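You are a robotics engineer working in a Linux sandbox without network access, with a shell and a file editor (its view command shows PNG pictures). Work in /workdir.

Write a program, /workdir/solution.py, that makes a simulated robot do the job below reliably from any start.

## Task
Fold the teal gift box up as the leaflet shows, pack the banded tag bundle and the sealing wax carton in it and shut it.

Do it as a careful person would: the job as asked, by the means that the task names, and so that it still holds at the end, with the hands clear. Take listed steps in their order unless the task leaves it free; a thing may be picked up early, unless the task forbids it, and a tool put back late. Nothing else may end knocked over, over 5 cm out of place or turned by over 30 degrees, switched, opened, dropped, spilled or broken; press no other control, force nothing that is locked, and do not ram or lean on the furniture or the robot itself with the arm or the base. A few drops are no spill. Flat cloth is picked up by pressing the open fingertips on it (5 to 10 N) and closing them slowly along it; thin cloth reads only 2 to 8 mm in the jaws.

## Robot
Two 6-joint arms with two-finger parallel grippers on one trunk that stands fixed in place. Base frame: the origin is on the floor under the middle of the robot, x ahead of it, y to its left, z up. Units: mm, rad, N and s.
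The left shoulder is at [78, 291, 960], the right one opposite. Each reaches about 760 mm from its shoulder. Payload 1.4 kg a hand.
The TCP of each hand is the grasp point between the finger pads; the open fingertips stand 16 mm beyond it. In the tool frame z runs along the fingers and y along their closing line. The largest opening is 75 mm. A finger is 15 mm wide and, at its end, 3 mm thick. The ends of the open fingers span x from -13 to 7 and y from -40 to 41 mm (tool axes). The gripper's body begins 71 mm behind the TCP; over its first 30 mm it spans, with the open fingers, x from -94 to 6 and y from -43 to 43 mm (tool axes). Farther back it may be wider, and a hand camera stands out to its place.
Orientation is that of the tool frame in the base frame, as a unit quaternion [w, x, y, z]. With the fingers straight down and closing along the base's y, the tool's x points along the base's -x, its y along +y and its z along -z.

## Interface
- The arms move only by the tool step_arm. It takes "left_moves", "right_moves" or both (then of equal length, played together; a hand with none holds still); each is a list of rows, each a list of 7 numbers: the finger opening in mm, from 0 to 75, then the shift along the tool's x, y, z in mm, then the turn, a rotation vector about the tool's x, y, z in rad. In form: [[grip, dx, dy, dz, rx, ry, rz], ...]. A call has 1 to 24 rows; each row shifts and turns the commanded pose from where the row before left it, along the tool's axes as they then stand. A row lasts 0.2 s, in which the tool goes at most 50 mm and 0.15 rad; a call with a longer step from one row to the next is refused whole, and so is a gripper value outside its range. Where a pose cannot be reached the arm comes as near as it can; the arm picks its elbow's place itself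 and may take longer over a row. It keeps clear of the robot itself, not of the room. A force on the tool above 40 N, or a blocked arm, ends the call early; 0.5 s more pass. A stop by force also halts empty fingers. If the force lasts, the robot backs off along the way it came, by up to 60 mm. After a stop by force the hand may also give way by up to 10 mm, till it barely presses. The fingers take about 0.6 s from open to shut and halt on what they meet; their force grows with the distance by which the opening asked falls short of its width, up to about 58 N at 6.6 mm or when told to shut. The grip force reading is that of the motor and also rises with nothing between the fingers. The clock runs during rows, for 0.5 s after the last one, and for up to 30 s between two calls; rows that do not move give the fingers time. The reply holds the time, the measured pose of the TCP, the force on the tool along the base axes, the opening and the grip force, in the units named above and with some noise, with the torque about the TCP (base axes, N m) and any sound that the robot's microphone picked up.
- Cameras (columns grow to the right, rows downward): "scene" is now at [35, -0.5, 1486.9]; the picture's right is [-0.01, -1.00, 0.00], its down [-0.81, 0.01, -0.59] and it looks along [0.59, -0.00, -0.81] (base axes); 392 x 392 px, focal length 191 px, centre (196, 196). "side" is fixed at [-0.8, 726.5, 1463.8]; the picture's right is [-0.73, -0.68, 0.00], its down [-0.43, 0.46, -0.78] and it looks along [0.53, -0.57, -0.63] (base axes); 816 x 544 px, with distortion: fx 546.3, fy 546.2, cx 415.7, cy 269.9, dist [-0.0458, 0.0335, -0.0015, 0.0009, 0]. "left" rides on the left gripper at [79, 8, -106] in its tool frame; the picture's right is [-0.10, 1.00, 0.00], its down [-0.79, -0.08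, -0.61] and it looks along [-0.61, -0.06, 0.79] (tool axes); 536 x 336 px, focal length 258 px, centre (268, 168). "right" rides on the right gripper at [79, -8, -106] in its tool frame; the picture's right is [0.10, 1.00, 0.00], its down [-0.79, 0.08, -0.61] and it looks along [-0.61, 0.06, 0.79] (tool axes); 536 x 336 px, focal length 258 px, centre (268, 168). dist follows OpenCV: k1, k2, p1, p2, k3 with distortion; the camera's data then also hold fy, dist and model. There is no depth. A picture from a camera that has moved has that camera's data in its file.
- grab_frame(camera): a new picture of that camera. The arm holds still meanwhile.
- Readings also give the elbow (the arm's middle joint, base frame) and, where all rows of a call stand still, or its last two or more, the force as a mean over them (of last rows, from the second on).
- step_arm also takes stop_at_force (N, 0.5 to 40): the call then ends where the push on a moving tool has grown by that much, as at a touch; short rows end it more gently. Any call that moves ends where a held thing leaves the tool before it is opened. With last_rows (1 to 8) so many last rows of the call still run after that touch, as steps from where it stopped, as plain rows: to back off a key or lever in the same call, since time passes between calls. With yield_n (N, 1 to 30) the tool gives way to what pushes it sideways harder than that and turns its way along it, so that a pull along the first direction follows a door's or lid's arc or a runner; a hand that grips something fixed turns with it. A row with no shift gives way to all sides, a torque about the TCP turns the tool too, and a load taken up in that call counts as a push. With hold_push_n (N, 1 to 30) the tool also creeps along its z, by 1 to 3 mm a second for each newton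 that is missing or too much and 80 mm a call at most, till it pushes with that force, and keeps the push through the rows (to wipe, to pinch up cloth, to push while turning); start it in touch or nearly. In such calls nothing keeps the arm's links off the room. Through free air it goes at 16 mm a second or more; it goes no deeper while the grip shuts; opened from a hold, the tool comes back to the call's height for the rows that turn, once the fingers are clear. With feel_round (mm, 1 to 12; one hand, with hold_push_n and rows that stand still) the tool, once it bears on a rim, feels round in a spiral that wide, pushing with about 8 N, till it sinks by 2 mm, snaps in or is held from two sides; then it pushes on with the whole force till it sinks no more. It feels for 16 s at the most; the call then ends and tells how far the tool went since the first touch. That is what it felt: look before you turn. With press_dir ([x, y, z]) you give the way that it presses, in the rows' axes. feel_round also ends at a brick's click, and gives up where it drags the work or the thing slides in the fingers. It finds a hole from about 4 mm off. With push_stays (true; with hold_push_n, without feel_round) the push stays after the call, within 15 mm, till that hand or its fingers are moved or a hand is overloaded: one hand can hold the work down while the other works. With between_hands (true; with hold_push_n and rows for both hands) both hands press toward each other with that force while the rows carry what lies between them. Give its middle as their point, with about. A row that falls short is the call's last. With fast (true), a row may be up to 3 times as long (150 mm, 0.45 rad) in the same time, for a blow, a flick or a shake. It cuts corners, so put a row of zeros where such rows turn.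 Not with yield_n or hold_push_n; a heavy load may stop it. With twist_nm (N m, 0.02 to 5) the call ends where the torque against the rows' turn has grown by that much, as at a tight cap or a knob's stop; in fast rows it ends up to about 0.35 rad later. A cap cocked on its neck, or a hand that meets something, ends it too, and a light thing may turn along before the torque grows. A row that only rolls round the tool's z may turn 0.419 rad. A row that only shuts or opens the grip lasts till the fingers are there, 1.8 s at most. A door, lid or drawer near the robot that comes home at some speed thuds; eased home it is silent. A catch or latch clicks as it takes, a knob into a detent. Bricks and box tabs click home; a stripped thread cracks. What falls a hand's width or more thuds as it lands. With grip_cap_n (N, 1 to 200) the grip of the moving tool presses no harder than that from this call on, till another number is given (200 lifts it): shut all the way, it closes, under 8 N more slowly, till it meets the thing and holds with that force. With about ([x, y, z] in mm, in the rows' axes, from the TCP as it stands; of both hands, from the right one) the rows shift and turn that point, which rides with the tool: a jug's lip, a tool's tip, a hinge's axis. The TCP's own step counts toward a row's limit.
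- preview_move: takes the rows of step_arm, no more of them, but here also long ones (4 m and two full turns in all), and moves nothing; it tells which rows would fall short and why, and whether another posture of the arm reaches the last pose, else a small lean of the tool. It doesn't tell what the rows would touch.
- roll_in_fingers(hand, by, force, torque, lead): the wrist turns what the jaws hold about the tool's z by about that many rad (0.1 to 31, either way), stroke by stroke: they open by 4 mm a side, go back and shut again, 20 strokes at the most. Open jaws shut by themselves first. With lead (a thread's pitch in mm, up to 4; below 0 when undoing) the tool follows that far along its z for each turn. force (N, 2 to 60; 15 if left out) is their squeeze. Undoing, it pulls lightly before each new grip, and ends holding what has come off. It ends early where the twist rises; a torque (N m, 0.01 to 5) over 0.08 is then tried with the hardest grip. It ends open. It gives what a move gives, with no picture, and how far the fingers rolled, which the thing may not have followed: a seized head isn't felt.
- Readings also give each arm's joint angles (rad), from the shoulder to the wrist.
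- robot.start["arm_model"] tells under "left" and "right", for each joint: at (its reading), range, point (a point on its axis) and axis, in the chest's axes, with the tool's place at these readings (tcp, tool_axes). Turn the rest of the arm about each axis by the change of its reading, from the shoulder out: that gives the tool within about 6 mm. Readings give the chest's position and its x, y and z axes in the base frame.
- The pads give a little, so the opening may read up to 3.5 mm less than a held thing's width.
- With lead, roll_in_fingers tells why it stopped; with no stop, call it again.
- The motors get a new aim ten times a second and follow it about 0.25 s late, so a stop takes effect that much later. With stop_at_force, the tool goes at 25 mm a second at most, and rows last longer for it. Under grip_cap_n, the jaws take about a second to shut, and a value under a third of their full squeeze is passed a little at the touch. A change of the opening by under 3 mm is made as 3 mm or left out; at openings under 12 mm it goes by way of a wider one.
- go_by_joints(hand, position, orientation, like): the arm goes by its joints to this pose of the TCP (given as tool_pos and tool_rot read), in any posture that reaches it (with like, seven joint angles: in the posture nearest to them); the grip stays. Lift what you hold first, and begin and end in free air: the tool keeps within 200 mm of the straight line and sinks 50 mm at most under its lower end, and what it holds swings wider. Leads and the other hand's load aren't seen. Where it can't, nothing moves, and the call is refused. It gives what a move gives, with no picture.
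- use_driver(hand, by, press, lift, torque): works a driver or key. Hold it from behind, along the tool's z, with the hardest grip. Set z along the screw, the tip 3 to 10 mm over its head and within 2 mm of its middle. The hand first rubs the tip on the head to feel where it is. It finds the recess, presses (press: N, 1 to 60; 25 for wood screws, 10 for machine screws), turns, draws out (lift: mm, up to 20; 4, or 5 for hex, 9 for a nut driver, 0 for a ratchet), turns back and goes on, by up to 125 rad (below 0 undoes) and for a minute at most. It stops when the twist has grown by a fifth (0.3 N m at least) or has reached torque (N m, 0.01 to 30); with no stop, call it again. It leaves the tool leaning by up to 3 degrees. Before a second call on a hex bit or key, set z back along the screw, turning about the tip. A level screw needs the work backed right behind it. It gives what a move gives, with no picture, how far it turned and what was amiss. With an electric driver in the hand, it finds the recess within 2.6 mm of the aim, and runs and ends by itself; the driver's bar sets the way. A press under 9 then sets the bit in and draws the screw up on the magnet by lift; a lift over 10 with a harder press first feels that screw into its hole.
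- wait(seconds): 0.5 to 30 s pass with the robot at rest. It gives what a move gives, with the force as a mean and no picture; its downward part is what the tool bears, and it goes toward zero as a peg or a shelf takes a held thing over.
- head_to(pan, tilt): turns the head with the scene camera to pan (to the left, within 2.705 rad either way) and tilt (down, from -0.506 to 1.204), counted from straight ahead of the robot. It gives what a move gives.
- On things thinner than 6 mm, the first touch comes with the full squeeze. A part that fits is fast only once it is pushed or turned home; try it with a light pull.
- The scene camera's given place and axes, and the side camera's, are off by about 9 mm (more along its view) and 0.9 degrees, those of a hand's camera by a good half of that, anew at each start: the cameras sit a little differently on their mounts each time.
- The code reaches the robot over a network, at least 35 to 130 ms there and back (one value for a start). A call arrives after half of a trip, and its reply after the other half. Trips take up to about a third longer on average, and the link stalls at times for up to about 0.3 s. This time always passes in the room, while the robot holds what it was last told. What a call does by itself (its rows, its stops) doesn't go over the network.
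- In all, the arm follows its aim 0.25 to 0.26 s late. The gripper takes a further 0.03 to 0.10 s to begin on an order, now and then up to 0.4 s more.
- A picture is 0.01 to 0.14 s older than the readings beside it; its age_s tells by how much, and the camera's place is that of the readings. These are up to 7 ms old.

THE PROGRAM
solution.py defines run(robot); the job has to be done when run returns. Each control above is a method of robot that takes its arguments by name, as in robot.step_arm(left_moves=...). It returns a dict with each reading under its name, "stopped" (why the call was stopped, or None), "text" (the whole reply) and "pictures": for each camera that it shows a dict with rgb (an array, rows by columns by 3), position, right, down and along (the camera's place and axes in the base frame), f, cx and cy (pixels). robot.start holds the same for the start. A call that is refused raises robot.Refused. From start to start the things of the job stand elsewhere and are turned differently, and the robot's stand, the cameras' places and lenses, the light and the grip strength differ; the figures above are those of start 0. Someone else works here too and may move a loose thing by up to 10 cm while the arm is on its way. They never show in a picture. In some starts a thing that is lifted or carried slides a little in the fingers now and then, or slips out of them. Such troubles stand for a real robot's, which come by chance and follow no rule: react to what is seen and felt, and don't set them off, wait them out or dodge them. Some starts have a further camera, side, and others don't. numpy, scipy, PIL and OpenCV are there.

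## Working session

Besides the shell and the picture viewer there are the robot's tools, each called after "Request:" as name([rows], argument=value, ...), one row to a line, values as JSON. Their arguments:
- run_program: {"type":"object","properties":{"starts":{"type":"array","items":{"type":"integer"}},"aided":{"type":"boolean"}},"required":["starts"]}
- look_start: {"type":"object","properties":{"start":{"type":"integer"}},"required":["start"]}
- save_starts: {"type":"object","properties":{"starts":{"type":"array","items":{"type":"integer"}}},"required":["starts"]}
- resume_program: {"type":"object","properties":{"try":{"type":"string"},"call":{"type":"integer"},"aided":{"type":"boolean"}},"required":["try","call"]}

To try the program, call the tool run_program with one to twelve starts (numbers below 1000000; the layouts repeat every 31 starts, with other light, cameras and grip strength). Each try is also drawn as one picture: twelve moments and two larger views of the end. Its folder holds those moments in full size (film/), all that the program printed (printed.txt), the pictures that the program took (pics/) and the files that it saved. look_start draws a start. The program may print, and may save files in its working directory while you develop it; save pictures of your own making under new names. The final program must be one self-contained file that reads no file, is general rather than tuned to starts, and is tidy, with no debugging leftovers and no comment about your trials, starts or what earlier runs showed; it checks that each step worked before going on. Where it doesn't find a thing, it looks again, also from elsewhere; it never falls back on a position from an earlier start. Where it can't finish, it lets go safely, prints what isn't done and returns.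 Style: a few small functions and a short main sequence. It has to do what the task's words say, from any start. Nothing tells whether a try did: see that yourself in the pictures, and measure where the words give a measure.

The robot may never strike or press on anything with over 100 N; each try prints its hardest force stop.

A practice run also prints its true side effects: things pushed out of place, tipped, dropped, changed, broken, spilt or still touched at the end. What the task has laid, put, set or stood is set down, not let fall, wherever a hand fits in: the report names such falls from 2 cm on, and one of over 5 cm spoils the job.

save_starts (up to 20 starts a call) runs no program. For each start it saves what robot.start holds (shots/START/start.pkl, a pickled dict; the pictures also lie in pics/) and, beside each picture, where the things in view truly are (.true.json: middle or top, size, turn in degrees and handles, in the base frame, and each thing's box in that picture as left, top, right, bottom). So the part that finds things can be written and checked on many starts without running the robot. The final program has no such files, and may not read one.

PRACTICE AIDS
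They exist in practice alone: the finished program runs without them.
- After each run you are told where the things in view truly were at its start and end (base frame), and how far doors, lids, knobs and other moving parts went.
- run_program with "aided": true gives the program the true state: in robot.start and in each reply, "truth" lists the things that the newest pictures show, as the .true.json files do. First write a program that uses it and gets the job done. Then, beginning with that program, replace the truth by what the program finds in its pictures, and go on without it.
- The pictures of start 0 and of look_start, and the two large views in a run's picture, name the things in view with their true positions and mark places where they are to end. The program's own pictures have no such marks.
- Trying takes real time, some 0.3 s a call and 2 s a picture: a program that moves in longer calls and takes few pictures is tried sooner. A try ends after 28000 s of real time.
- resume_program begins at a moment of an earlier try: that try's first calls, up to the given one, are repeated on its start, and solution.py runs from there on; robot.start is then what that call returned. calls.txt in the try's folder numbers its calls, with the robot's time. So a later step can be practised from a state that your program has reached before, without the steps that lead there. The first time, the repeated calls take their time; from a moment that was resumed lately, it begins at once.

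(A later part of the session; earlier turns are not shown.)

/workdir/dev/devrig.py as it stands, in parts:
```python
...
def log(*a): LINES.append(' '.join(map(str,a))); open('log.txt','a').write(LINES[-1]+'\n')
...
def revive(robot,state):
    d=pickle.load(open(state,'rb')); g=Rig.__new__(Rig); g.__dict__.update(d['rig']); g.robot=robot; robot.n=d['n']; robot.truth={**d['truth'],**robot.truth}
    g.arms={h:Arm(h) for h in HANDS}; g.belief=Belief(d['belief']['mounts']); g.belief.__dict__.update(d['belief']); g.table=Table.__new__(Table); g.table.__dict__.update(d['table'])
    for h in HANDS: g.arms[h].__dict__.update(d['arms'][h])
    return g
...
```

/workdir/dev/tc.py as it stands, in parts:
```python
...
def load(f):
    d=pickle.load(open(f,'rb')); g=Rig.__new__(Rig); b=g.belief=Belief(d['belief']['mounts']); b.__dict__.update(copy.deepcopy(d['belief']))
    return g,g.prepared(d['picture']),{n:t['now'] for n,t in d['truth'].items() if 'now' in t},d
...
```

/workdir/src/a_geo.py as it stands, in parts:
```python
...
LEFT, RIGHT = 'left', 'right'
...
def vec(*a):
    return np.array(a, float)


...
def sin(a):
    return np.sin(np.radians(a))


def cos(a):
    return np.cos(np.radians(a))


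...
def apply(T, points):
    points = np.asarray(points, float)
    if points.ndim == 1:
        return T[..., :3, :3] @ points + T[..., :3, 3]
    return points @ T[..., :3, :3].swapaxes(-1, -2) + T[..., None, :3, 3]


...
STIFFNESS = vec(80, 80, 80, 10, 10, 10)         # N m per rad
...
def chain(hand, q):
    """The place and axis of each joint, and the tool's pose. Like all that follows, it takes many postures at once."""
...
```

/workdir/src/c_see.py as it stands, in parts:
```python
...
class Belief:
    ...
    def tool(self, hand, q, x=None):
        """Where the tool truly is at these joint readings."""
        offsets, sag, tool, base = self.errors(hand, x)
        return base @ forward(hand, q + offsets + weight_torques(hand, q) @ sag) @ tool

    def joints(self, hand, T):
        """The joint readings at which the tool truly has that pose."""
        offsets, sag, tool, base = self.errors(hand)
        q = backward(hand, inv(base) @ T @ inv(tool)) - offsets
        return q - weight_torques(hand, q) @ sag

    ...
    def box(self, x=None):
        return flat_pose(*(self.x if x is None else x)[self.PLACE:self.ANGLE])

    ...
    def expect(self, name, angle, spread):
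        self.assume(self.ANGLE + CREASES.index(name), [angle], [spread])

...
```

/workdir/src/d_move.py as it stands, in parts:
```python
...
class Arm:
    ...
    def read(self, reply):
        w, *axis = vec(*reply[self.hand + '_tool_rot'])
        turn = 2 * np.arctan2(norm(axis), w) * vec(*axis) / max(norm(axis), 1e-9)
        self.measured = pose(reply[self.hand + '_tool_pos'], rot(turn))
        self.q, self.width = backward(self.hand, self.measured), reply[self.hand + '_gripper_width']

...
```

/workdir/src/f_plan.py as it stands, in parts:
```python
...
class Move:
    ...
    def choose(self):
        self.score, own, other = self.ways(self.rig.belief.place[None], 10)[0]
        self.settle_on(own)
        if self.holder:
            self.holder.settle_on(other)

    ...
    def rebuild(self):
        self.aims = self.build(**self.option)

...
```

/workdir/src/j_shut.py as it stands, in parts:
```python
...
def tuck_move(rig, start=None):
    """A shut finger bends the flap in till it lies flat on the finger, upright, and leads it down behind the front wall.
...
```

```bash
cd /workdir; cat src/g_fold.py
```

```text
# ---------------------------------------------------------------- creasing panels with one hand

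# The crease's middle, the heading outward, the panel's length, the angle to fold to, the angle that should stay, and the least that will do.
FOLDS = {'far': ((94, 0), 0, 51.2, 150, 78, 70), 'near': ((-94, 0), 180, 51.2, 150, 78, 70), 'inner': ((0, -144.3), -90, 47.7, 92, 33, 19),
         'top': ((0, -137.6), -90, 54.4, 168, 80, 54), 'flap': ((0, 300.6), 90, 42.4, 110, 55, 47),
         'far wing': ((89.6, 235), 0, 42.9, 168, 87, 79), 'near wing': ((-89.6, 235), 180, 42.9, 168, 87, 79)}
DIP = -3.3          # the tilt at which both open fingertips should meet the table
PAIR = ('top', 'inner')


def bent(rig, name):
    """How far a panel stands up; the two creases at the top of the front wall count as one."""
    angles = rig.belief.angles()
    return sum(angles[one] for one in (PAIR if name in PAIR else [name]))


def expect_all(rig, angles, spread):
    for name, angle in angles.items():
        rig.belief.expect(name, angle, spread)


def expect_bent(rig, name, angle, spread):
    if name not in PAIR:
        return rig.belief.expect(name, angle, spread)
    share = .5 if name == 'top' else .1
    expect_all(rig, {'top': angle * share}, 1 + .3 * share * angle)
    expect_all(rig, {'inner': angle * (1 - share)}, 6 + .35 * angle)
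    rig.belief.learn(lambda x: x[Belief.ANGLE + CREASES.index('top'):][:2].sum(), angle, spread)
    rig.belief.loosen(('near', 'far', 'near front ear', 'far front ear'), 2)


def lift_aims(at, angle, length, goal, tilt, dip, most):
    """One finger pins the card inside the crease, the other clamps the panel's edge, and the hand tips about the first."""
    edge = length * cos(angle) + HALF * sin(angle)
    inset = min(67 - edge, most) if angle < 12 else min(69 - edge, 30)
    wide, grip = min(75, inset + edge + 9), inset * cos(tilt) + length * max(cos(goal - tilt), 0) + HALF

    def pinned(tilt, force, grip=grip, pace=40, width=inset + edge):
        return at(-inset, 2, tilt, width, -1, (0, -force), pace, grip)
    down = pinned(dip, 25, None, width=wide)
    return dict(above=[at(9 - inset, 70, 0, wide, -1)], land=[at(9 - inset, 28, dip, wide, -1), *landing(down)], level=still(down, 2),
                grip=still(pinned(dip + 1.2 * (angle > 12), 25), 6),
                fold=[pinned(dip + 3, 25), pinned(tilt, 25, pace=22), *still(pinned(tilt, 25), 3)],
                free=[pinned(tilt, 22, 75), pinned(tilt - 5, 12, 75), at(-inset, 7, tilt - 10, 75, -1), at(-inset - 4, 70, 5, 75, -1)])


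def overfold_aims(at, angle, length, goal):
    """One finger pins the card far inside the crease; the other draws the standing panel over, its tip on an arc."""
    inset = min(max(52, length + 3), 68 - length * cos(angle) - HALF * sin(angle))
    arc = [(inset + .58 * inset * cos(a) + HALF * sin(a), .58 * inset * sin(a) - HALF * cos(a) - HALF) for a in np.linspace(58, goal, 9)]
    arc = [(np.degrees(np.arctan2(z, x)), min(np.hypot(x, z), 75)) for x, z in arc]
    way = [tuple(np.array((3, 75)) * (1 - t) + np.array(arc[0]) * t) for t in (.33, .67)] + arc

    def pinned(tilt, width, force, pace=40):
        return at(-inset, 2, tilt, width, -1, (0, -force), pace, width - 1.5 * (force > 20 and width < 72))
    return dict(above=[at(-inset, 70, 3, 75, -1)], land=landing(pinned(3, 75, 20)),
                fold=[pinned(*step, 21 + i, 15) for i, step in enumerate(way[:7])],
                more=[pinned(*step, 27, 25) for step in way[7:]] + still(pinned(*way[-1], 27), 13),
                free=[pinned(*way[7], 18), pinned(*way[4], 10), pinned(15, 75, 4), at(-inset, 10, 10, 75, -1), at(-inset, 70, 5, 75, -1)])


def scrape_aims(at, angle, length, tilt):
    """One finger pins the front wall. The other stands the inner wall up, then scrapes up from its foot, and so drags the strip
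    between the two walls along: of two creases so close together, the first to give would take all of a plain fold."""
    edge = length * cos(angle) + HALF * sin(angle)
    inset, rocking = min(68 - edge, 30), np.clip(52 - angle, 0, 15)

    def pinned(tilt, width, force=25, pace=40, grip=inset * cos(tilt) + HALF):
        return at(-inset, 2, tilt, width, -1, (0, -force), pace, grip)
    down, foot = pinned(3, min(75, inset + max(edge, 8) + 9), grip=None), inset + 9
    closing = zip((0, .3, .6, .9, 1, 1, .7, .35, 0, 0, 0, 0), np.linspace(inset + max(edge, 9), foot, 12))
    end = pinned(tilt, .8 * inset)
    return dict(above=[down.eased(0, 0, 68)], land=landing(down),
                grip=[pinned(3 + rocking * share, width, grip=foot - 3) for share, width in closing],
                fold=[pinned(6, foot), end.but(pace=22), *still(end, 4)],
                free=[pinned(tilt, 50, 22, grip=75), pinned(tilt - 5, 75, 12, grip=75), at(-inset, 7, tilt - 10, 75, -1), at(-inset - 4, 70, 5, 75, -1)])


def fold_move(rig, name):
    origin, heading, length, goal = FOLDS[name][:4]
    lifting = bent(rig, name) < 38 or name in PAIR

    def build(along, pitch, flip, less, dip=DIP):
        at, angle = across(origin, heading, along, pitch, flip), bent(rig, name)
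        if name == 'top':
            return scrape_aims(at, angle, length, 44 - less)
        if lifting:
            return lift_aims(at, angle, length, goal, 44 - less, dip, 4.5 if name == 'inner' else 30)
        return overfold_aims(at, angle, length, goal)
    slides = (0, -15, 15) if 'wing' in name else (0, -25, 25) if name in PAIR else (0, -35, 35)
    touches = [other for other in PANELS if name in lineage(other)] + lineage(name)[1:2 + (name == 'inner')]
    return Move(rig, LEFT, build, touches, along=(slides, .0004), pitch=(range(-20, 21, 10), .003) if bent(rig, name) < 12 else PITCHES,
                flip=FLIPS, less=((0, 8, 15) if lifting else (0,), .002))


def level(move, dip):
    """Tips the hand till the outer finger rests on the table too."""
    for _ in range(4):
        if dip != DIP:
            move.aims = move.build(**move.option, dip=dip)
            move.do('level')
        if move.rig.outer_share(move.hand, move.aims['level'][0]) > .1:
            return
        dip -= 1.2


def lift(move, before, misses):
    """Clamps a panel that is still low and tips it up; tells whether the stroke was completed."""
    if before < 28:
        level(move, DIP - misses % 3)
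    squeeze = ((15, 17, 12, 19) if before < 28 else (26, 15, 20, 12))[misses % 4]
    move.do('grip', grip_cap_n=min(squeeze - 2, 20))
    return move.do('fold', 'free', grip_cap_n=squeeze)


def scrape(move):
    """Scrapes only once the jaws have closed up to the foot of the wall."""
    for _ in range(3):
        move.do('grip', grip_cap_n=20)
        if move.rig.arms[move.hand].width < move.aims['grip'][-1].opening + 6:
            break
        move.aims['grip'] = move.aims['grip'][4:]
    return move.do('fold', 'free', grip_cap_n=28)


def fold(rig, name, wishes=list):
    """Folds a panel again and again till it stays far enough up. A side wall's last fold has to start from nearly there."""
    origin, _, _, goal, enough, least = FOLDS[name]
    misses, start = 0, bent(rig, name)
    for cycle in range(14):
        before = bent(rig, name)
        if before > np.interp(misses, (0, 4), (enough, least)) and (start > least or name not in SIDES.values()):
            return
        move = fold_move(rig, name)
        make_room(rig, [move], wishes, .02 if cycle else .05)
        move.begin()
        done = move.do('above', 'land', grip_cap_n=200)
        if done and 'grip' in move.aims:
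            done = scrape(move) if name == 'top' else lift(move, before, misses)
            expect_bent(rig, name, min(1.2 * before + 18, SET * goal), 15)
        elif done:
            done = move.do('fold', 'more', 'free', grip_cap_n=45)
            expect_bent(rig, name, max(before, SET * goal), 12)
        if not done:
            rig.go({move.hand: [aim.eased() for aim in move.aims['free'][-2:]]}, grip_cap_n=200)
        sight(rig, move.hand, 7, 2.5)
        if name not in PAIR and rig.belief.doubt(name) > 3.4:
            rig.belief.loosen([name], 12)
            view_move(rig, move.hand, *origin, 115, 0).begin()
        misses, start = misses + (bent(rig, name) < before + 4), before * done
    if bent(rig, name) < least:
        raise Trouble(f'the {name} crease does not stay folded')


# ---------------------------------------------------------------- the ears

EARS = {'front': (RIGHT, -1, 148, 76), 'back': (LEFT, 1, 160, 84)}      # the hand, the sign of v, the angle to fold to, the angle that has to stay


def ear_aims(frames, name, rest, steps, axes):
    """The edge of one open finger swings the ear in; then the jaws squeeze it toward the side wall."""
    side, t = PANELS[name][0], EARS[name.split()[1]][1]
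    s, push, squeeze = 1 if side == 'far' else -1, [], []
    outer = np.sign(axes[0, 1]) * s
    point, balls = (0, -outer * 31, TIP), hand_balls(62)[BULK:]
    finger = (balls[balls[:, 1] * outer < 0, :3] - point) @ axes.T
    finger = finger[finger[:, 2] < 22]
    for angle in steps:
        along, inward = t * frames[angle][name][:3, 1], frames[angle][name][:3, 2]
        lead = finger[(finger @ (inward - .3 * along)).argmax()]
        aim, back = touching(frames[angle], name, (118 * s, t * (83.3 + 45 - lead @ along)), axes, 62, point)
        if not push:
            push.append(aim.shifted(*12 * back))
        if angle <= max(110, rest):
            push.append(aim.but(push=-back * 1.3 * np.clip(1.5 * (angle - rest), 0, .65 * angle + 8) / 45, pace=15))
            continue
        for _ in range(2):
            other = aim.balls()[BULK:][outer * hand_balls(round(aim.opening))[BULK:, 1] > 0]
            width = np.clip(aim.opening - panel_gap(other, frames[angle], side), 4, 62)
            aim = aim.but(opening=width, point=(0, -outer * width / 2, TIP), pace=15)
        squeeze.append(aim)
    return dict(above=[push[0].shifted(0, 0, 52)], down=push[:1], push=push[1:], squeeze=squeeze + still(squeeze[-1], 10),
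                free=[aim.eased() for aim in (*squeeze[::-1], *push[:0:-1][:2])] + [push[-2].eased(0, 0, 55)])


def ear_move(rig, name):
    (hand, t, last, _), s = EARS[name.split()[1]], 1 if 'far' in name else -1

    @lru_cache(None)
    def swung(angles):
        rest = dict(angles)[name]
        steps = [rest] + [a for a in (25, 50, 70, 90, 110, 122, 135, 148) if rest + 5 < a < last - 4] + [last]
        return {a: panel_frames({**dict(angles), name: a}) for a in steps}, rest, steps

    def build(flip, yaw, lean, pitch):
        frames, rest, steps = swung(tuple(rig.belief.angles().items()))
        return ear_aims(frames, name, rest, steps, hand_axes(180 - 180 * flip + yaw, lean, yaw, pitch))
    holder = press_move(rig, OTHER[hand], [(0, -45 * t), (-40 * s, -45 * t), (-40 * s, 0)], 13)
    return Move(rig, hand, build, (name, PANELS[name][0]), holder=holder, flip=((0, 1), .02 * (t < 0)), yaw=((0, -22, 22), .001),
                lean=((0, -10, 12), .002), pitch=((0, -15, 15, -30, 30), .0015))


def fold_ears(rig, names, wishes=list):
    for name in names:
        (_, _, last, enough), side, tried = EARS[name.split()[1]], PANELS[name][0], []
        for attempt in range(4):
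            if rig.belief.angles()[name] > enough - 2 * attempt:
                break
            move = ear_move(rig, name)
            move.costs[tried] += .03
            make_room(rig, [move], wishes, .02 - .03 * attempt)
            move.begin()
            tried.append(move.number)
            move.do('above', 'down', 'push', 'squeeze', grip_cap_n=14)
            reached = move.lag('squeeze') < 10
            move.let_go()
            rig.belief.expect(name, SET * last if reached else rig.belief.angles()[name], 14 if reached else 25)
            rig.belief.expect(side, rig.belief.angles()[side], 3)
            move.holder.let_go()
            sight(rig, move.hand)
        if rig.belief.angles()[name] < enough - 10:
            raise Trouble(f'the {name} does not stay folded in')
```

```bash
cd /workdir; for s in 0 1 3 6 8 13 19 23 27 28; do echo "--- $s"; sed -n '/== shut/,$p' runs/065_start$s/log.txt | grep -v "^  >" | grep -E "r above\+bend|r down|r over|look r|look s|l fold|hold\+hold|!|TROUBLE" | cut -c1-190; done | head -150
```

```text
--- 0
579 1103s   l fold+hold e[-6 -5 12] g54/1  h[-1 -4 -2] lid=47 box[486 -25 -6] bundle[504 11 761 -6] carton[482 -54 761 -8]
583 1108s look r 115/145 d[-3 6 1]   | 
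585 1110s   l hold+hold+hold e[-3 -3 1] g54/0   lid=67
587 1111s look r 98/113 d[-0 0 -0]   | 
589 1116s   r above+bend e[-1 5 1] g0/42  h[-1 0 -2] back=86 lid=78 flap=110
591 1118s   r down e[1 9 2] g0/42  h[-0 5 -2] lid=86 flap=102
594 1125s   r over+home e[-2 -6 -9] g0/42  h[1 6 -3] back=90 lid=92 flap=88
600 1137s look s 220/228 d[3 0 1]  W flap:90/85 | back=88 lid=94 flap=85
--- 1
441 866s   l fold+hold e[-6 -2 -1] g54/0  h[-2 0 -1] lid=61 back=90 carton[405 17 761 176]
445 871s look r 70/86 d[-7 6 -0] E[10 -6 -1]  | 
447 876s   r above+bend e[3 -2 1] g0/42  h[2 -3 -5] lid=77 back=86 box[412 51 -4] bundle[409 86 761 177]
449 879s   r down e[9 48 20] g0/42  h[1 -14 -4] back=90 box[409 39 -3] bundle[406 74 761 178] carton[406 6 761 178]
452 886s   r over+home e[2 -2 1] g0/43  h[3 -7 -4] lid=87 flap=24
458 898s look s 171/185 d[2 -2 2] E[10 -6 -0]  | lid=52 flap=46 back=51
459 898s look s 170/184 d[0 -0 0] E[10 -6 -0]  | 
471 918s   l fold+hold e[-1 2 0] g54/0  h[2 1 1] lid=70 flap=56 back=85 top=87 box[412 34 -3] bundle[408 70 761 178] carton[408 1 761 178]
475 923s look r 61/84 d[-1 3 -0] E[9 -6 -0] W flap:45/56 | 
477 928s   r above+bend e[2 9 4] g0/45  h[0 -3 -2] lid=73 flap=118
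479 930s   r down e[4 11 7] g0/44  h[0 -0 -3] nw=92 lid=82 flap=107 back=87
482 937s   r over+home e[2 -10 -10] g0/45  h[2 1 -7] near=90 lid=92 flap=88 back=90
488 949s look s 178/210 d[0 0 0] E[9 -4 -1]  | lid=94 flap=86 back=88
--- 3
492 954s   l fold+hold e[0 -3 3] g54/0  h[-0 0 1] nbe=95 fbe=95 lid=60 top=88
496 959s look r 82/125 d[-3 1 -0] E[2 8 1] W inner:96/92 | 
498 966s   r above+bend e[-1 1 1] g0/41  h[0 -1 -2] lid=63 flap=121
500 969s   r down e[-0 8 6] g0/41  h[0 4 -4] back=86 lid=82 flap=107 box[347 -8 2]
503 976s   r over+home e[-0 -6 -8] g0/42  h[1 5 -8] back=90 lid=92 flap=88
509 988s look s 160/190 d[-3 -2 -1] E[-2 7 0] W inner:96/92 | back=88
--- 6
473 895s   l fold+hold e[-7 -2 -0] g55/1  h[-3 -2 -3] lid=61
477 899s look r 73/91 d[0 3 0] E[-9 3 1]  | 
479 905s   r above+bend e[2 -2 2] g0/41  h[0 -1 -5] back=86 lid=76 flap=79
481 907s   r down e[8 52 23] g0/42  h[-4 -13 -7] back=90 lid=81 flap=65 box[406 54 -4] bundle[401 91 761 176] carton[408 20 761 176]
484 914s   r over+home e[0 -1 3] g0/42  h[-3 -8 -6] lid=87 flap=28
490 926s look s 181/192 d[15 -14 7] E[-7 2 1]  | back=51 fbe=88 lid=52 flap=48 box[410 53 -5] bundle[405 91 761 175]
491 926s look s 177/187 d[0 -0 0] E[-7 2 1] W flap:53/48 | 
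503 946s   l fold+hold e[0 1 -2] g54/1  h[3 2 0] back=89 lid=67 flap=51
507 951s look r 85/104 d[3 1 0] E[-10 4 1] W fw:43/94 | 
509 956s   r above+bend e[4 2 6] g0/42  h[-0 -2 -3] lid=79 flap=80
511 959s   r down e[5 10 30] g0/42  h[-0 2 2] 
514 966s   r over+home e[3 -1 2] g0/41  h[-0 2 -1] back=90 fbe=90 lid=87 flap=22
520 977s look s 177/188 d[2 -2 -0] E[-7 3 0]  | back=51 fbe=88 lid=53 flap=43
521 977s look s 177/188 d[0 -0 0] E[-7 3 1]  | 
533 998s   l fold+hold e[0 2 -2] g55/0  h[2 2 1] back=88 lid=68 flap=46 carton[411 16 761 175]
537 1003s look r 94/114 d[3 0 0] E[-9 4 1] W fbe:80/89 fw:100/94 | 
539 1008s   r above+bend e[7 45 15] g0/42  h[-3 -13 -1] fw=94 box[407 40 -5] bundle[402 79 761 174] carton[408 6 761 175] board[375 -169 753 147]
541 1011s   r down e[11 50 21] g0/42  h[-2 -15 -2] back=90 fbe=90 lid=79
544 1018s   r over+home e[3 -1 2] g0/41  h[-2 -9 -3] lid=88 flap=22
550 1029s look s 175/184 d[-0 -2 -1] E[-6 1 1]  | back=51 fbe=88 lid=54 flap=41
551 1029s look s 175/185 d[0 0 0] E[-6 1 1] W flap:47/41 | 
554 1038s look r 92/115 d[2 -3 0] E[-8 4 1] W fbe:80/88 flap:47/41 | 
560 1049s look r 98/126 d[0 0 0] E[-8 4 1] W far:83/90 fbe:80/88 flap:47/41 | box[355 75 -7] bundle[351 114 761 173] carton[355 41 761 173]
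573 1070s   l fold+hold e[3 3 -0] g54/1  h[4 1 1] back=86 lid=68 nw=92 flap=51
577 1074s look r 82/116 d[1 -0 -0] E[-10 2 1] W far:83/90 flap:43/51 | 
579 1081s   r above+bend e[3 1 4] g0/41  h[-2 -0 -3] lid=79 flap=84
581 1084s   r down e[3 9 25] g0/41  h[-2 3 1] box[355 80 -7] bundle[351 119 761 173] carton[355 45 761 173]
584 1090s   r over+home e[0 -3 2] g0/41  h[-2 4 -2] back=90 lid=88 flap=16
590 1102s look s 181/212 d[9 -14 12] E[-13 2 1] W back:40/51 fbe:77/88 lid:65/54 flap:70/37 | back=51 lid=54 flap=37
591 1102s look s 184/213 d[0 -0 0] E[-13 2 1] W back:41/51 fbe:77/88 lid:64/54 flap:74/37 | 
603 1124s   l fold+hold e[0 3 -3] g54/0  h[4 2 1] back=87 lid=69
607 1129s look r 101/127 d[1 -2 1] E[-10 5 0] W far:84/90 fbe:75/89 | 
609 1134s   r above+bend e[3 2 4] g0/41  h[1 2 -4] lid=80 flap=76
611 1136s   r down e[3 10 27] g0/42  h[2 6 3] box[356 84 -7] bundle[353 123 761 172]
614 1143s   r over+home e[-0 -2 3] g0/41  h[2 5 1] back=90 fbe=90 lid=88 flap=16
620 1155s look s 181/214 d[11 -14 11] E[-12 3 1] W back:41/51 fbe:75/88 lid:63/53 flap:70/35 | back=51 fbe=88 lid=53 flap=35 box[354 79 -8] bundle[351 118 761 172]
621 1155s look s 182/214 d[0 -0 0] E[-12 3 1] W back:42/51 fbe:75/88 lid:63/53 flap:74/35 | 
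621 1155s TROUBLE the lid does not stay shut 
--- 8
437 870s   l fold+hold e[1 -2 -1] g54/1  h[0 1 4] lid=63 back=90
441 875s look r 73/91 d[-1 0 -0]   | 
443 881s   r above+bend e[-2 6 -1] g0/41  h[-0 0 -1] flap=119 lid=70 back=86 bundle[411 -49 761 7]
445 883s   r down e[-1 9 3] g0/41  h[-1 4 -2] flap=106 lid=83 box[397 -20 7]
448 890s   r over+home e[-1 -8 -9] g0/41  h[-0 5 -5] flap=87 lid=93 back=89
454 902s look s 211/260 d[-2 -0 -1]   | 
--- 13
434 860s   l fold+hold e[-7 -1 1] g54/1  h[-5 -2 -1] lid=59
438 865s look r 69/113 d[-9 4 -2] E[2 7 1] W fbe:86/90 | lid=61
440 872s   r above+bend e[7 40 9] g0/37  h[4 -15 -3] lid=67 box[381 26 -8] bundle[388 -9 761 -8] carton[390 59 761 -8]
442 874s   r down e[10 47 18] g0/37  h[4 -14 -5] lid=80
445 881s   r over+home e[3 -1 2] g0/38  h[5 -8 -4] lid=88 flap=22
451 893s look s 139/171 d[14 -12 5] E[1 7 0] W lid:41/52 | back=51 lid=52 fbe=87 flap=43
452 893s look s 164/193 d[0 -0 0] E[1 6 1] W lid:45/52 | 
464 914s   l fold+hold e[1 2 -2] g54/1  h[2 0 -0] back=87 top=81 nw=92 lid=70 fbe=89 flap=45 box[381 20 -8] bundle[388 -15 761 -8] carton[389 54 761 -8]
468 919s look r 89/110 d[-1 1 -0] E[3 8 1] W fw:53/92 | 
470 924s   r above+bend e[1 6 2] g0/35  h[1 -2 -3] lid=78 flap=110
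472 926s   r down e[1 8 2] g0/35  h[1 1 -2] lid=86 flap=101 box[381 24 -8] bundle[389 -11 761 -8] carton[390 58 761 -9]
475 934s   r over+home e[1 -7 -8] g0/34  h[2 3 -3] near=90 back=90 lid=93 flap=87
481 946s look s 152/162 d[-1 1 5] E[2 5 0]  | back=88 lid=95 flap=85
--- 19
456 904s   l fold+hold e[-0 -3 3] g54/0  h[-1 -0 2] lid=57 nbe=91
460 909s look r 99/146 d[1 2 1]  W fbe:86/91 top:84/80 | 
462 916s   r above+bend e[-4 2 1] g0/36  h[-1 -1 -1] flap=124 lid=61
464 919s   r down e[-3 10 6] g0/37  h[-1 4 -6] flap=108 lid=82 back=86 nbe=89
467 926s   r over+home e[-1 -8 -8] g0/36  h[1 7 -9] flap=88 lid=93 back=90
473 938s look s 170/204 d[-0 0 -0]  W top:84/80 | back=88
--- 23
590 1110s   l fold+hold e[-11 -1 -2] g54/1  h[-3 -1 -2] lid=61
594 1115s look r 74/94 d[-5 3 -0]   | lid=63
596 1120s   r above+bend e[-4 46 1] g0/41  h[3 -19 -2] lid=66 box[510 -53 -3] bundle[542 -36 761 86] carton[470 -46 761 88]
598 1122s   r down e[-3 52 9] g0/42  h[3 -18 -8] flap=56 lid=83
601 1130s   r over+home e[-1 1 1] g0/42  h[5 -11 -4] flap=24 lid=87 box[510 -57 -3]
607 1142s look s 220/250 d[-2 -19 -2] E[-7 -3 -3]  | flap=45 lid=53 back=51
608 1142s look s 232/262 d[0 -0 0] E[-7 -3 -3]  | 
620 1165s   l fold+hold e[-4 5 -2] g54/0  h[-2 1 1] flap=55 lid=70 back=85 bundle[542 -40 761 84] carton[469 -48 761 86]
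624 1170s look r 101/123 d[-2 1 -0] E[-5 -4 -2] W flap:44/55 | 
626 1172s   l hold+hold+hold e[-6 6 -10] g54/0   
628 1172s look r 100/126 d[-2 2 -0] E[-5 -6 -1] W flap:45/55 | 
630 1174s   l hold+hold+hold e[-5 7 -15] g54/0   lid=79 back=86
632 1175s look r 100/119 d[2 0 0] E[-7 -6 -1] W flap:45/55 | 
634 1177s   l hold+hold+hold e[-6 7 -16] g54/0   lid=75
636 1178s look r 86/112 d[-3 -0 -0] E[-5 -5 -1] W flap:46/55 | 
638 1180s   l hold+hold+hold e[-7 8 -18] g54/0   lid=74
640 1181s look r 74/98 d[4 -2 -0] E[-9 -3 -1] W flap:47/55 | 
642 1186s   r above+bend e[-2 18 5] g0/42  h[-5 -2 3] flap=120 lid=72
644 1188s   r down e[-2 20 7] g0/41  h[-7 3 4] flap=112 lid=79 box[509 -51 -3] bundle[541 -34 761 85] carton[469 -43 761 87]
647 1195s   r over+home e[-3 -7 -11] g0/41  h[-6 7 -2] flap=87 lid=93 back=89
653 1207s look s 218/256 d[3 -7 -0] E[-6 -1 -2] W flap:90/86 | 
--- 27
640 1298s   l fold+hold e[2 -3 1] g54/1  h[-1 1 2] lid=62
644 1303s look r 88/115 d[-2 3 -0] E[-7 -11 -2] W fbe:86/90 top:84/79 inner:96/100 | 
646 1308s   r above+bend e[-2 4 -7] g0/36  h[-0 -2 -2] flap=118 lid=68 back=89
648 1311s   r down e[-4 9 -6] g0/36  h[1 3 -4] flap=104 lid=85 back=87
651 1318s   r over+home e[-3 -2 -10] g0/36  h[3 1 -6] flap=85 lid=95 box[464 -22 13] bundle[509 -22 761 -81] carton[433 -28 761 -77]
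657 1329s look s 171/203 d[-1 -5 -1] E[-9 -11 -2] W flap:90/85 top:84/79 inner:96/100 | 
--- 28
605 1263s   l fold+hold e[0 3 -1] g54/0  h[-3 4 1] nbe=90 lid=64
609 1268s look r 51/68 d[-2 -3 -0] E[-1 12 3] W top:84/78 inner:96/101 fbe:85/90 | 
611 1273s   r above+bend e[2 42 12] g0/38  h[-0 -3 -2] lid=69
613 1276s   r down e[4 47 18] g0/38  h[-1 -7 -5] lid=82 box[368 -45 -5] bundle[374 -77 761 -5] carton[375 -2 761 -5]
616 1283s   r over+home e[-1 4 3] g0/38  h[0 -0 -3] flap=22 lid=88
622 1295s look s 161/177 d[0 -9 -3] E[-0 12 0] W top:84/78 inner:96/101 | nbe=88 back=51 fbe=87 flap=41 lid=53
623 1295s look s 161/176 d[-0 -0 0] E[-0 12 0] W top:84/78 inner:96/101 | 
635 1315s   l fold+hold e[-3 6 -8] g54/0  h[3 4 1] back=90 fbe=90 lid=77
639 1320s look r 91/106 d[-1 -8 -0] E[-2 14 3] W top:84/78 inner:96/101 | 
641 1322s   l hold+hold+hold e[-3 7 -11] g54/0   back=86
643 1323s look r 105/131 d[1 -1 0] E[-2 14 3] W top:84/78 inner:96/101 | 
645 1325s   l hold+hold+hold e[-4 8 -11] g54/0   lid=73
647 1326s look r 86/111 d[-1 0 0] E[-2 14 3] W top:84/78 inner:96/101 | 
649 1332s   r above+bend e[-2 14 7] g0/36  h[0 -1 1] flap=116 box[369 -32 -5] bundle[376 -65 761 -5] carton[376 11 761 -5]
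651 1334s   r down e[-1 17 7] g0/36  h[1 3 1] flap=107 lid=83
654 1341s   r over+home e[-1 -4 -8] g0/37  h[1 6 -2] near=90 back=88 flap=85 lid=94
660 1353s look s 166/195 d[2 -6 -0] E[-3 14 3] W top:84/78 inner:96/101 flap:90/85 | 
```

```bash
cd /workdir; cat > /tmp/fl.py <<'E'
import pickle,sys
for s in (0,1,3,6,8,13,19,23,27,28):
    L=pickle.load(open(f'runs/065_start{s}/log.pkl','rb'))
    seq=[];last=None
    for n,name,kw,r,a in L:
        f=a.get('flap')
        if f is not None and (last is None or abs(f-last)>2): seq.append(f'{n}:{f:.0f}'); last=f
    print(s,' '.join(seq))
E
python3 /tmp/fl.py; for s in 1 6 13 ; do sed -n '/== fold flap/,/MARK fold/p' runs/065_start$s/log.txt | cut -c1-170; done
```

```text
0 1:-0 380:27 385:49 389:106 390:59 563:49 564:58 580:54 588:110 590:102 592:88 596:85
1 1:0 285:29 290:51 294:118 295:64 425:50 426:64 450:26 453:30 454:46 469:56 476:118 478:107 480:88
3 1:-0 307:18 312:48 316:117 317:65 474:47 475:63 497:121 499:107 501:88
6 1:0 324:32 328:34 329:40 333:102 334:56 442:114 443:64 457:50 458:64 478:79 480:65 482:30 486:48 501:51 508:80 512:24 513:22 515:26 516:43 531:46 542:24 543:22 545:27 546:41 571:52 578:84 582:19 583:16 585:20 586:37 608:76 612:17 615:21 616:35
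8 1:-0 296:32 300:35 301:45 305:114 306:63 419:49 420:63 442:119 444:106 446:87
13 1:0 289:12 294:38 298:114 299:63 416:50 417:63 443:25 444:22 446:28 447:43 469:110 471:101 473:87 477:85
19 1:0 289:28 293:38 294:45 298:110 299:61 438:49 439:61 461:124 463:108 465:88
23 1:0 418:32 422:48 423:52 427:119 428:66 573:52 574:66 597:56 599:24 602:28 603:45 618:56 641:120 643:112 645:87
27 1:0 474:31 478:64 479:53 483:120 484:66 557:52 624:56 645:118 647:104 649:85
28 1:0 465:30 469:50 470:45 474:103 475:57 587:51 588:57 614:24 615:22 617:27 618:41 648:116 650:107 652:85
== fold flap
  > fold_move l al0 pi0 fl0 le0 s0.14 c0.00 pair0.14
281 562s look l 84/96 d[-2 1 -0] E[10 -2 -1]  | 
282 566s   l above+land e[3 3 -1] g75/0 o0.10  
283 567s   l level e[2 4 -2] g75/0 o0.68  
284 569s   l grip e[3 5 -2] g65/12   
286 575s   l fold+free e[1 -1 -0] g74/0   flap=29 box[398 165 10]
287 575s look l 84/95 d[-0 4 -0] E[12 -2 -1]  | 
  > fold_move l al0 pi0 fl0 le0 s0.14 c0.00 pair0.14
288 579s   l above+land e[1 3 -2] g74/0 o0.20  
289 581s   l grip e[1 2 -2] g66/10   
291 586s   l fold+free e[4 -1 1] g75/0   flap=51
292 586s look l 87/99 d[0 -0 0] E[12 -3 -1]  | 
  > fold_move l al0 pi0 fl0 le0 s0.14 c0.00 pair0.14
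293 590s   l above+land e[-0 1 -1] g75/0   
295 598s   l fold+more+free e[2 -0 0] g74/0   flap=64
296 598s look l 92/104 d[0 -2 0] E[11 -3 -1]  | 
296 598s MARK fold 
== fold flap
412 811s MARK fold 
== fold flap
  > fold_move l al-35 pi10 fl0 le0 s0.09 c0.04 pair0.09
321 605s look l 68/73 d[2 2 -0] E[-11 2 0]  | 
322 609s   l above+land e[3 2 -4] g75/0 o0.34  
323 610s   l grip e[4 3 -4] g67/13   
325 616s   l fold+free e[0 -0 -1] g75/0   flap=32
326 616s look l 66/71 d[0 0 -0] E[-9 4 1]  | 
  > fold_move l al-35 pi10 fl0 le0 s0.11 c0.03 pair0.11
327 620s   l above+land e[4 2 -4] g75/0 o0.46  
328 622s   l grip e[4 3 -4] g60/11   flap=34
330 628s   l fold+free e[1 -1 0] g75/0   flap=40 box[430 146 30]
331 628s look l 65/68 d[1 7 -0] E[-9 4 0]  | 
  > fold_move l al-35 pi0 fl0 le0 s0.13 c0.01 pair0.13
332 632s   l above+land e[2 -0 -3] g75/0   
334 640s   l fold+more+free e[2 -2 1] g75/0   flap=56
335 640s look l 72/78 d[-1 4 -0] E[-8 4 0]  | 
335 640s MARK fold 
== fold flap
  > fold_move l al0 pi0 fl0 le0 s0.14 c0.00 pair0.14
440 833s look l 88/99 d[2 -2 0] E[-8 4 0]  | 
441 836s   l above+land e[1 2 -3] g75/0   
443 845s   l fold+more+free e[0 2 1] g75/0   flap=64
444 845s look l 82/96 d[-0 -1 -0] E[-7 3 0]  | 
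444 845s MARK fold 
== fold flap
  > fold_move l al-35 pi10 fl0 le0 s0.09 c0.04 pair0.09
286 570s look l 74/81 d[-0 1 -0] E[-3 9 1]  | 
287 573s   l above+land e[5 1 -3] g74/0 o0.41  
288 575s   l grip e[5 3 -4] g66/11   
290 581s   l fold+free e[1 -1 -0] g75/0   flap=12
291 581s look l 75/81 d[-1 -3 -0] E[-2 9 1]  | 
  > fold_move l al-35 pi10 fl0 le0 s0.10 c0.04 pair0.10
292 585s   l above+land e[6 2 -4] g75/0 o0.52  
293 587s   l grip e[6 3 -4] g66/9   box[407 158 27]
295 593s   l fold+free e[2 -1 0] g75/0   flap=38
296 593s look l 74/80 d[1 -0 -0] E[-2 9 1]  | 
  > fold_move l al-35 pi0 fl0 le0 s0.11 c0.01 pair0.11
297 596s   l above+land e[2 -2 -2] g75/0   
299 605s   l fold+more+free e[1 -2 -1] g75/0   flap=63
300 605s look l 75/86 d[-0 -1 -0] E[-2 10 1]  | 
300 605s MARK fold 
== fold flap
403 800s MARK fold 
```

```bash
cd /workdir; ls runs/065_start6/state*.pkl | tr '\n' ' '; cat /tmp/g1.py | head -20; grep -n "tuck_move" runs/065_start{0,1,3,6,8,13,19,23,27,28}/log.txt | cut -c1-120 | head -30
```

```text
runs/065_start6/state133.pkl runs/065_start6/state193.pkl runs/065_start6/state208.pkl runs/065_start6/state234.pkl runs/065_start6/state246.pkl runs/065_start6/state272.pkl runs/065_start6/state291.pkl runs/065_start6/state31.pkl runs/065_start6/state311.pkl runs/065_start6/state316.pkl runs/065_start6/state318.pkl runs/065_start6/state335.pkl runs/065_start6/state361.pkl runs/065_start6/state391.pkl runs/065_start6/state436.pkl runs/065_start6/state44.pkl runs/065_start6/state444.pkl runs/065_start6/state460.pkl runs/065_start6/state474.pkl runs/065_start6/state491.pkl runs/065_start6/state504.pkl runs/065_start6/state521.pkl runs/065_start6/state534.pkl runs/065_start6/state551.pkl runs/065_start6/state574.pkl runs/065_start6/state591.pkl runs/065_start6/state604.pkl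 runs/065_start6/state83.pkl import os,sys; os.environ['OMP_NUM_THREADS']='1'; os.chdir('/tmp')
import glob
exec(''.join(open(f).read() for f in sorted(glob.glob('/workdir/src/[a-y]_*.py')))+open('/workdir/dev/devrig.py').read())
class R: truth={}
f=sorted(glob.glob('/workdir/runs/061_start23/state*.pkl'),key=lambda s:int(s.split('state')[-1][:-4]))
g=revive(R(),f[1]); print(g.belief.place, {k:round(v) for k,v in g.belief.angles().items() if abs(v)>5})
X=range(340,581,30); Y=range(20,381,40); A=(-20,0,20,40)
P=np.array([(x,y,a) for a in A for x in X for y in Y],float)
def show(name,s):
    s=s.reshape(len(A),len(X),len(Y)); print(name,'  y=',list(Y),'yaw',A)
    for i,x in enumerate(X): print(x,' |'.join(''.join(f'{v:4.0f}' for v in s[k,i]) for k in range(len(A))))
show('room',np.clip(table_room(g,P),-99,99))
show('near',np.clip(100*fold_move(g,'near').fitness(P),-99,99))
show('far',np.clip(100*fold_move(g,'far').fitness(P),-99,99))
m=fold_move(g,'near')
for o,c in zip(m.options,m.costs):
    if o['along']==0 and o['pitch']==0: print(o,round(c,3))
runs/065_start0/log.txt:465:  > tuck_move r fl0 pi0 s0.07 c0.05 pair0.07
runs/065_start1/log.txt:370:  > tuck_move r fl0 pi0 s0.08 c0.05 pair0.08
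runs/065_start1/log.txt:389:  > tuck_move r fl0 pi0 s0.08 c0.05 pair0.08
runs/065_start3/log.txt:400:  > tuck_move r fl0 pi0 s0.08 c0.05 pair0.08
runs/065_start6/log.txt:384:  > tuck_move r fl0 pi0 s0.07 c0.05 pair0.07
runs/065_start6/log.txt:403:  > tuck_move r fl0 pi0 s0.07 c0.05 pair0.07
runs/065_start6/log.txt:423:  > tuck_move r fl0 pi0 s0.07 c0.05 pair0.07
runs/065_start6/log.txt:450:  > tuck_move r fl0 pi0 s0.08 c0.05 pair0.08
runs/065_start6/log.txt:470:  > tuck_move r fl0 pi0 s0.08 c0.05 pair0.08
runs/065_start8/log.txt:359:  > tuck_move r fl0 pi0 s0.08 c0.05 pair0.08
runs/065_start13/log.txt:369:  > tuck_move r fl0 pi0 s0.08 c0.06 pair0.08
runs/065_start13/log.txt:388:  > tuck_move r fl0 pi0 s0.08 c0.05 pair0.08
runs/065_start19/log.txt:380:  > tuck_move r fl0 pi0 s0.08 c0.06 pair0.08
runs/065_start23/log.txt:468:  > tuck_move r fl0 pi0 s0.06 c0.06 pair0.06
runs/065_start23/log.txt:488:  > tuck_move r fl0 pi0 s0.07 c0.06 pair0.07
runs/065_start27/log.txt:542:  > tuck_move r fl0 pi0 s0.07 c0.05 pair0.07
runs/065_start28/log.txt:517:  > tuck_move r fl0 pi0 s0.08 c0.06 pair0.08
runs/065_start28/log.txt:537:  > tuck_move r fl0 pi0 s0.08 c0.06 pair0.08
```

```bash
mkdir -p /workdir/dev; cat > /workdir/dev/tsim.py <<'E'
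import os,sys; os.environ['OMP_NUM_THREADS']='1'; os.chdir('/tmp')
import glob
exec(''.join(open(f).read() for f in sorted(glob.glob('/workdir/src/[a-y]_*.py')))+open('/workdir/dev/devrig.py').read())
class R: truth={}
g=revive(R(),'/workdir/runs/065_start6/state474.pkl')
def compliance(aim):
    B=g.belief.box(); q=g.belief.joints(RIGHT,B@aim.tool()); places,lines,T=chain(RIGHT,q)
    J=np.cross(lines,apply(T,aim.point)-places)@B[:3,:3]
    return (J.T@(J/STIFFNESS[:,None]/1000))[1:,1:]
def path(aims):
    P=[];C=[]
    for a in aims:
        c=compliance(a); tip=apply(a.tool(),(0,0,13))[1:]; P.append(tip+c@a.push[1:]); C.append(np.linalg.inv(c))
    return np.array(P),np.array(C)
def sim(aims,cases,n=500,show=None,marks=()):
    P,K=path(aims); dv,dz,mu,kf,rest,rise0,pre=cases.T; N=len(cases)
    p=P[0]+np.c_[dv,dz]; th=np.radians(rise0); ph=np.radians(rest); ph0=ph.copy(); th0=th+np.radians(pre); s=np.zeros(N); H=vec(86.6,52.4); out=[]
    thm=th.copy(); hy=np.radians(6); fl=np.zeros(N); ll=np.zeros(N); prev=None
    for i in range(len(P)-1):
        for t in np.linspace(0,1,n):
            cmd=P[i]+t*(P[i+1]-P[i])+np.c_[dv,dz]; Kk=K[i]+t*(K[i+1]-K[i])
            c=H+163*np.c_[-np.cos(th),np.sin(th)]; a=th-ph; d=np.c_[-np.cos(a),np.sin(a)]; nn=np.c_[d[:,1],-d[:,0]]
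            r=((p-c)*d).sum(1); h=((p-c)*nn).sum(1); on=(r>0)&(r<43.5)&(h>-3)
            Nf=np.where(on,np.maximum(4.4-h,0)*4,0)
            if prev is not None: s=s+(r-prev)*4
            prev=r; s=np.clip(s,-mu*Nf,mu*Nf)
            F=-nn*Nf[:,None]+d*s[:,None]     # on the flap
            lv=p-H; Tl=-(lv[:,0]*F[:,1]-lv[:,1]*F[:,0])
            Tf=Nf*r
            ph0=np.maximum(ph0,.55*ph)
            tf=Tf-kf*57.3*(ph-ph0); tf=np.sign(tf)*np.maximum(abs(tf)-kf*57.3*hy*.5,0)
            tl=Tl-6.4*57.3*(th-th0)-np.maximum(th-thm,0)*0.3*45*45*2; tl=np.sign(tl)*np.maximum(abs(tl)-6.4*57.3*hy,0)
            p=p+.08*((cmd-p)@Kk.T-F); ph=ph+.08*tf/42**2*1.5; th=th+.08*tl/170**2
        out.append((np.degrees(th),np.degrees(ph),r))
        if show is not None: print(i+1,*[f'{x[show]:.0f}' for x in out[-1]],f'N{Nf[show]:.1f} T{s[show]:.1f}')
    return out
def table(name,aims,k,high=28):
    print(name)
    for mu,kf,rest,pre in ((.5,3.2,62,12),(.85,3.2,62,12),(.85,4.5,55,6),(.5,3.2,48,20)):
        cases=np.array([(dv,dz,mu,kf,rest,high,pre) for dv in (-5,0,5) for dz in (-10,-5,0,5,10)],float)
        o=sim(aims,cases)
        print(f' mu{mu} k{kf} rest{rest} pre{pre}:',' | '.join(' '.join(f'{o[k][1][j]-o[k][0][j]:3.0f}/{np.clip(o[k][2][j],-9,99):<2.0f}' for j in range(5*i,5*i+5)) for i in range(3)))
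if __name__=='__main__':
    g.belief.expect('flap',60,1)
    m=tuck_move(g,28); m.choose(); m.rebuild(); print(m.option, compliance(m.aims['bend'][1]).round(1), compliance(m.aims['down'][1]).round(1))
    aims=m.aims['bend']+m.aims['down']
    table('bend',aims,len(m.aims['bend'])-2)
    sim(aims,np.array([(0,5,.85,3.2,62,28,12)]),show=0)
E
cd /workdir; time python3 dev/tsim.py
```

```text
{'flip': 0, 'pitch': 0} [[4.7 2.5]
 [2.5 4.2]] [[6.2 2.1]
 [2.1 3.5]]
bend
 mu0.5 k3.2 rest62 pre12: 100/42  98/40  95/36  90/31  83/25 |  47/0  102/41  99/34  95/30  88/24 |  48/-4  47/-2 104/41 100/34  91/23
 mu0.85 k3.2 rest62 pre12: 100/42  98/40  95/38  91/33  84/27 | 105/38 102/36  99/34  95/30  88/25 | 108/33 105/32 102/30  98/27  91/23
 mu0.85 k4.5 rest55 pre6:  92/41  88/38  84/35  78/30  68/24 |  95/37  91/34  87/31  81/28  69/22 |  98/32  94/30  88/27  82/24  70/19
 mu0.5 k3.2 rest48 pre20:  44/5   97/40  94/39  91/36  87/32 |  44/1   46/5   99/38  95/34  91/31 |  17/-9  46/-3  49/7  100/38  95/28
1 29 62 31 N0.0 T0.0
2 29 70 30 N1.5 T-0.8
3 30 85 30 N3.1 T-0.9
4 30 101 30 N4.8 T-0.2
5 31 116 30 N6.1 T1.4
6 31 125 30 N6.4 T2.5
7 32 127 30 N6.3 T2.6
8 32 127 30 N6.3 T2.7
9 29 127 31 N6.2 T4.1
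10 25 127 31 N6.0 T4.6
11 19 127 31 N5.7 T4.7
12 18 127 31 N5.6 T4.2
13 18 127 31 N5.6 T4.1
real	0m6.237s
user	0m4.767s
sys	0m0.127s
```

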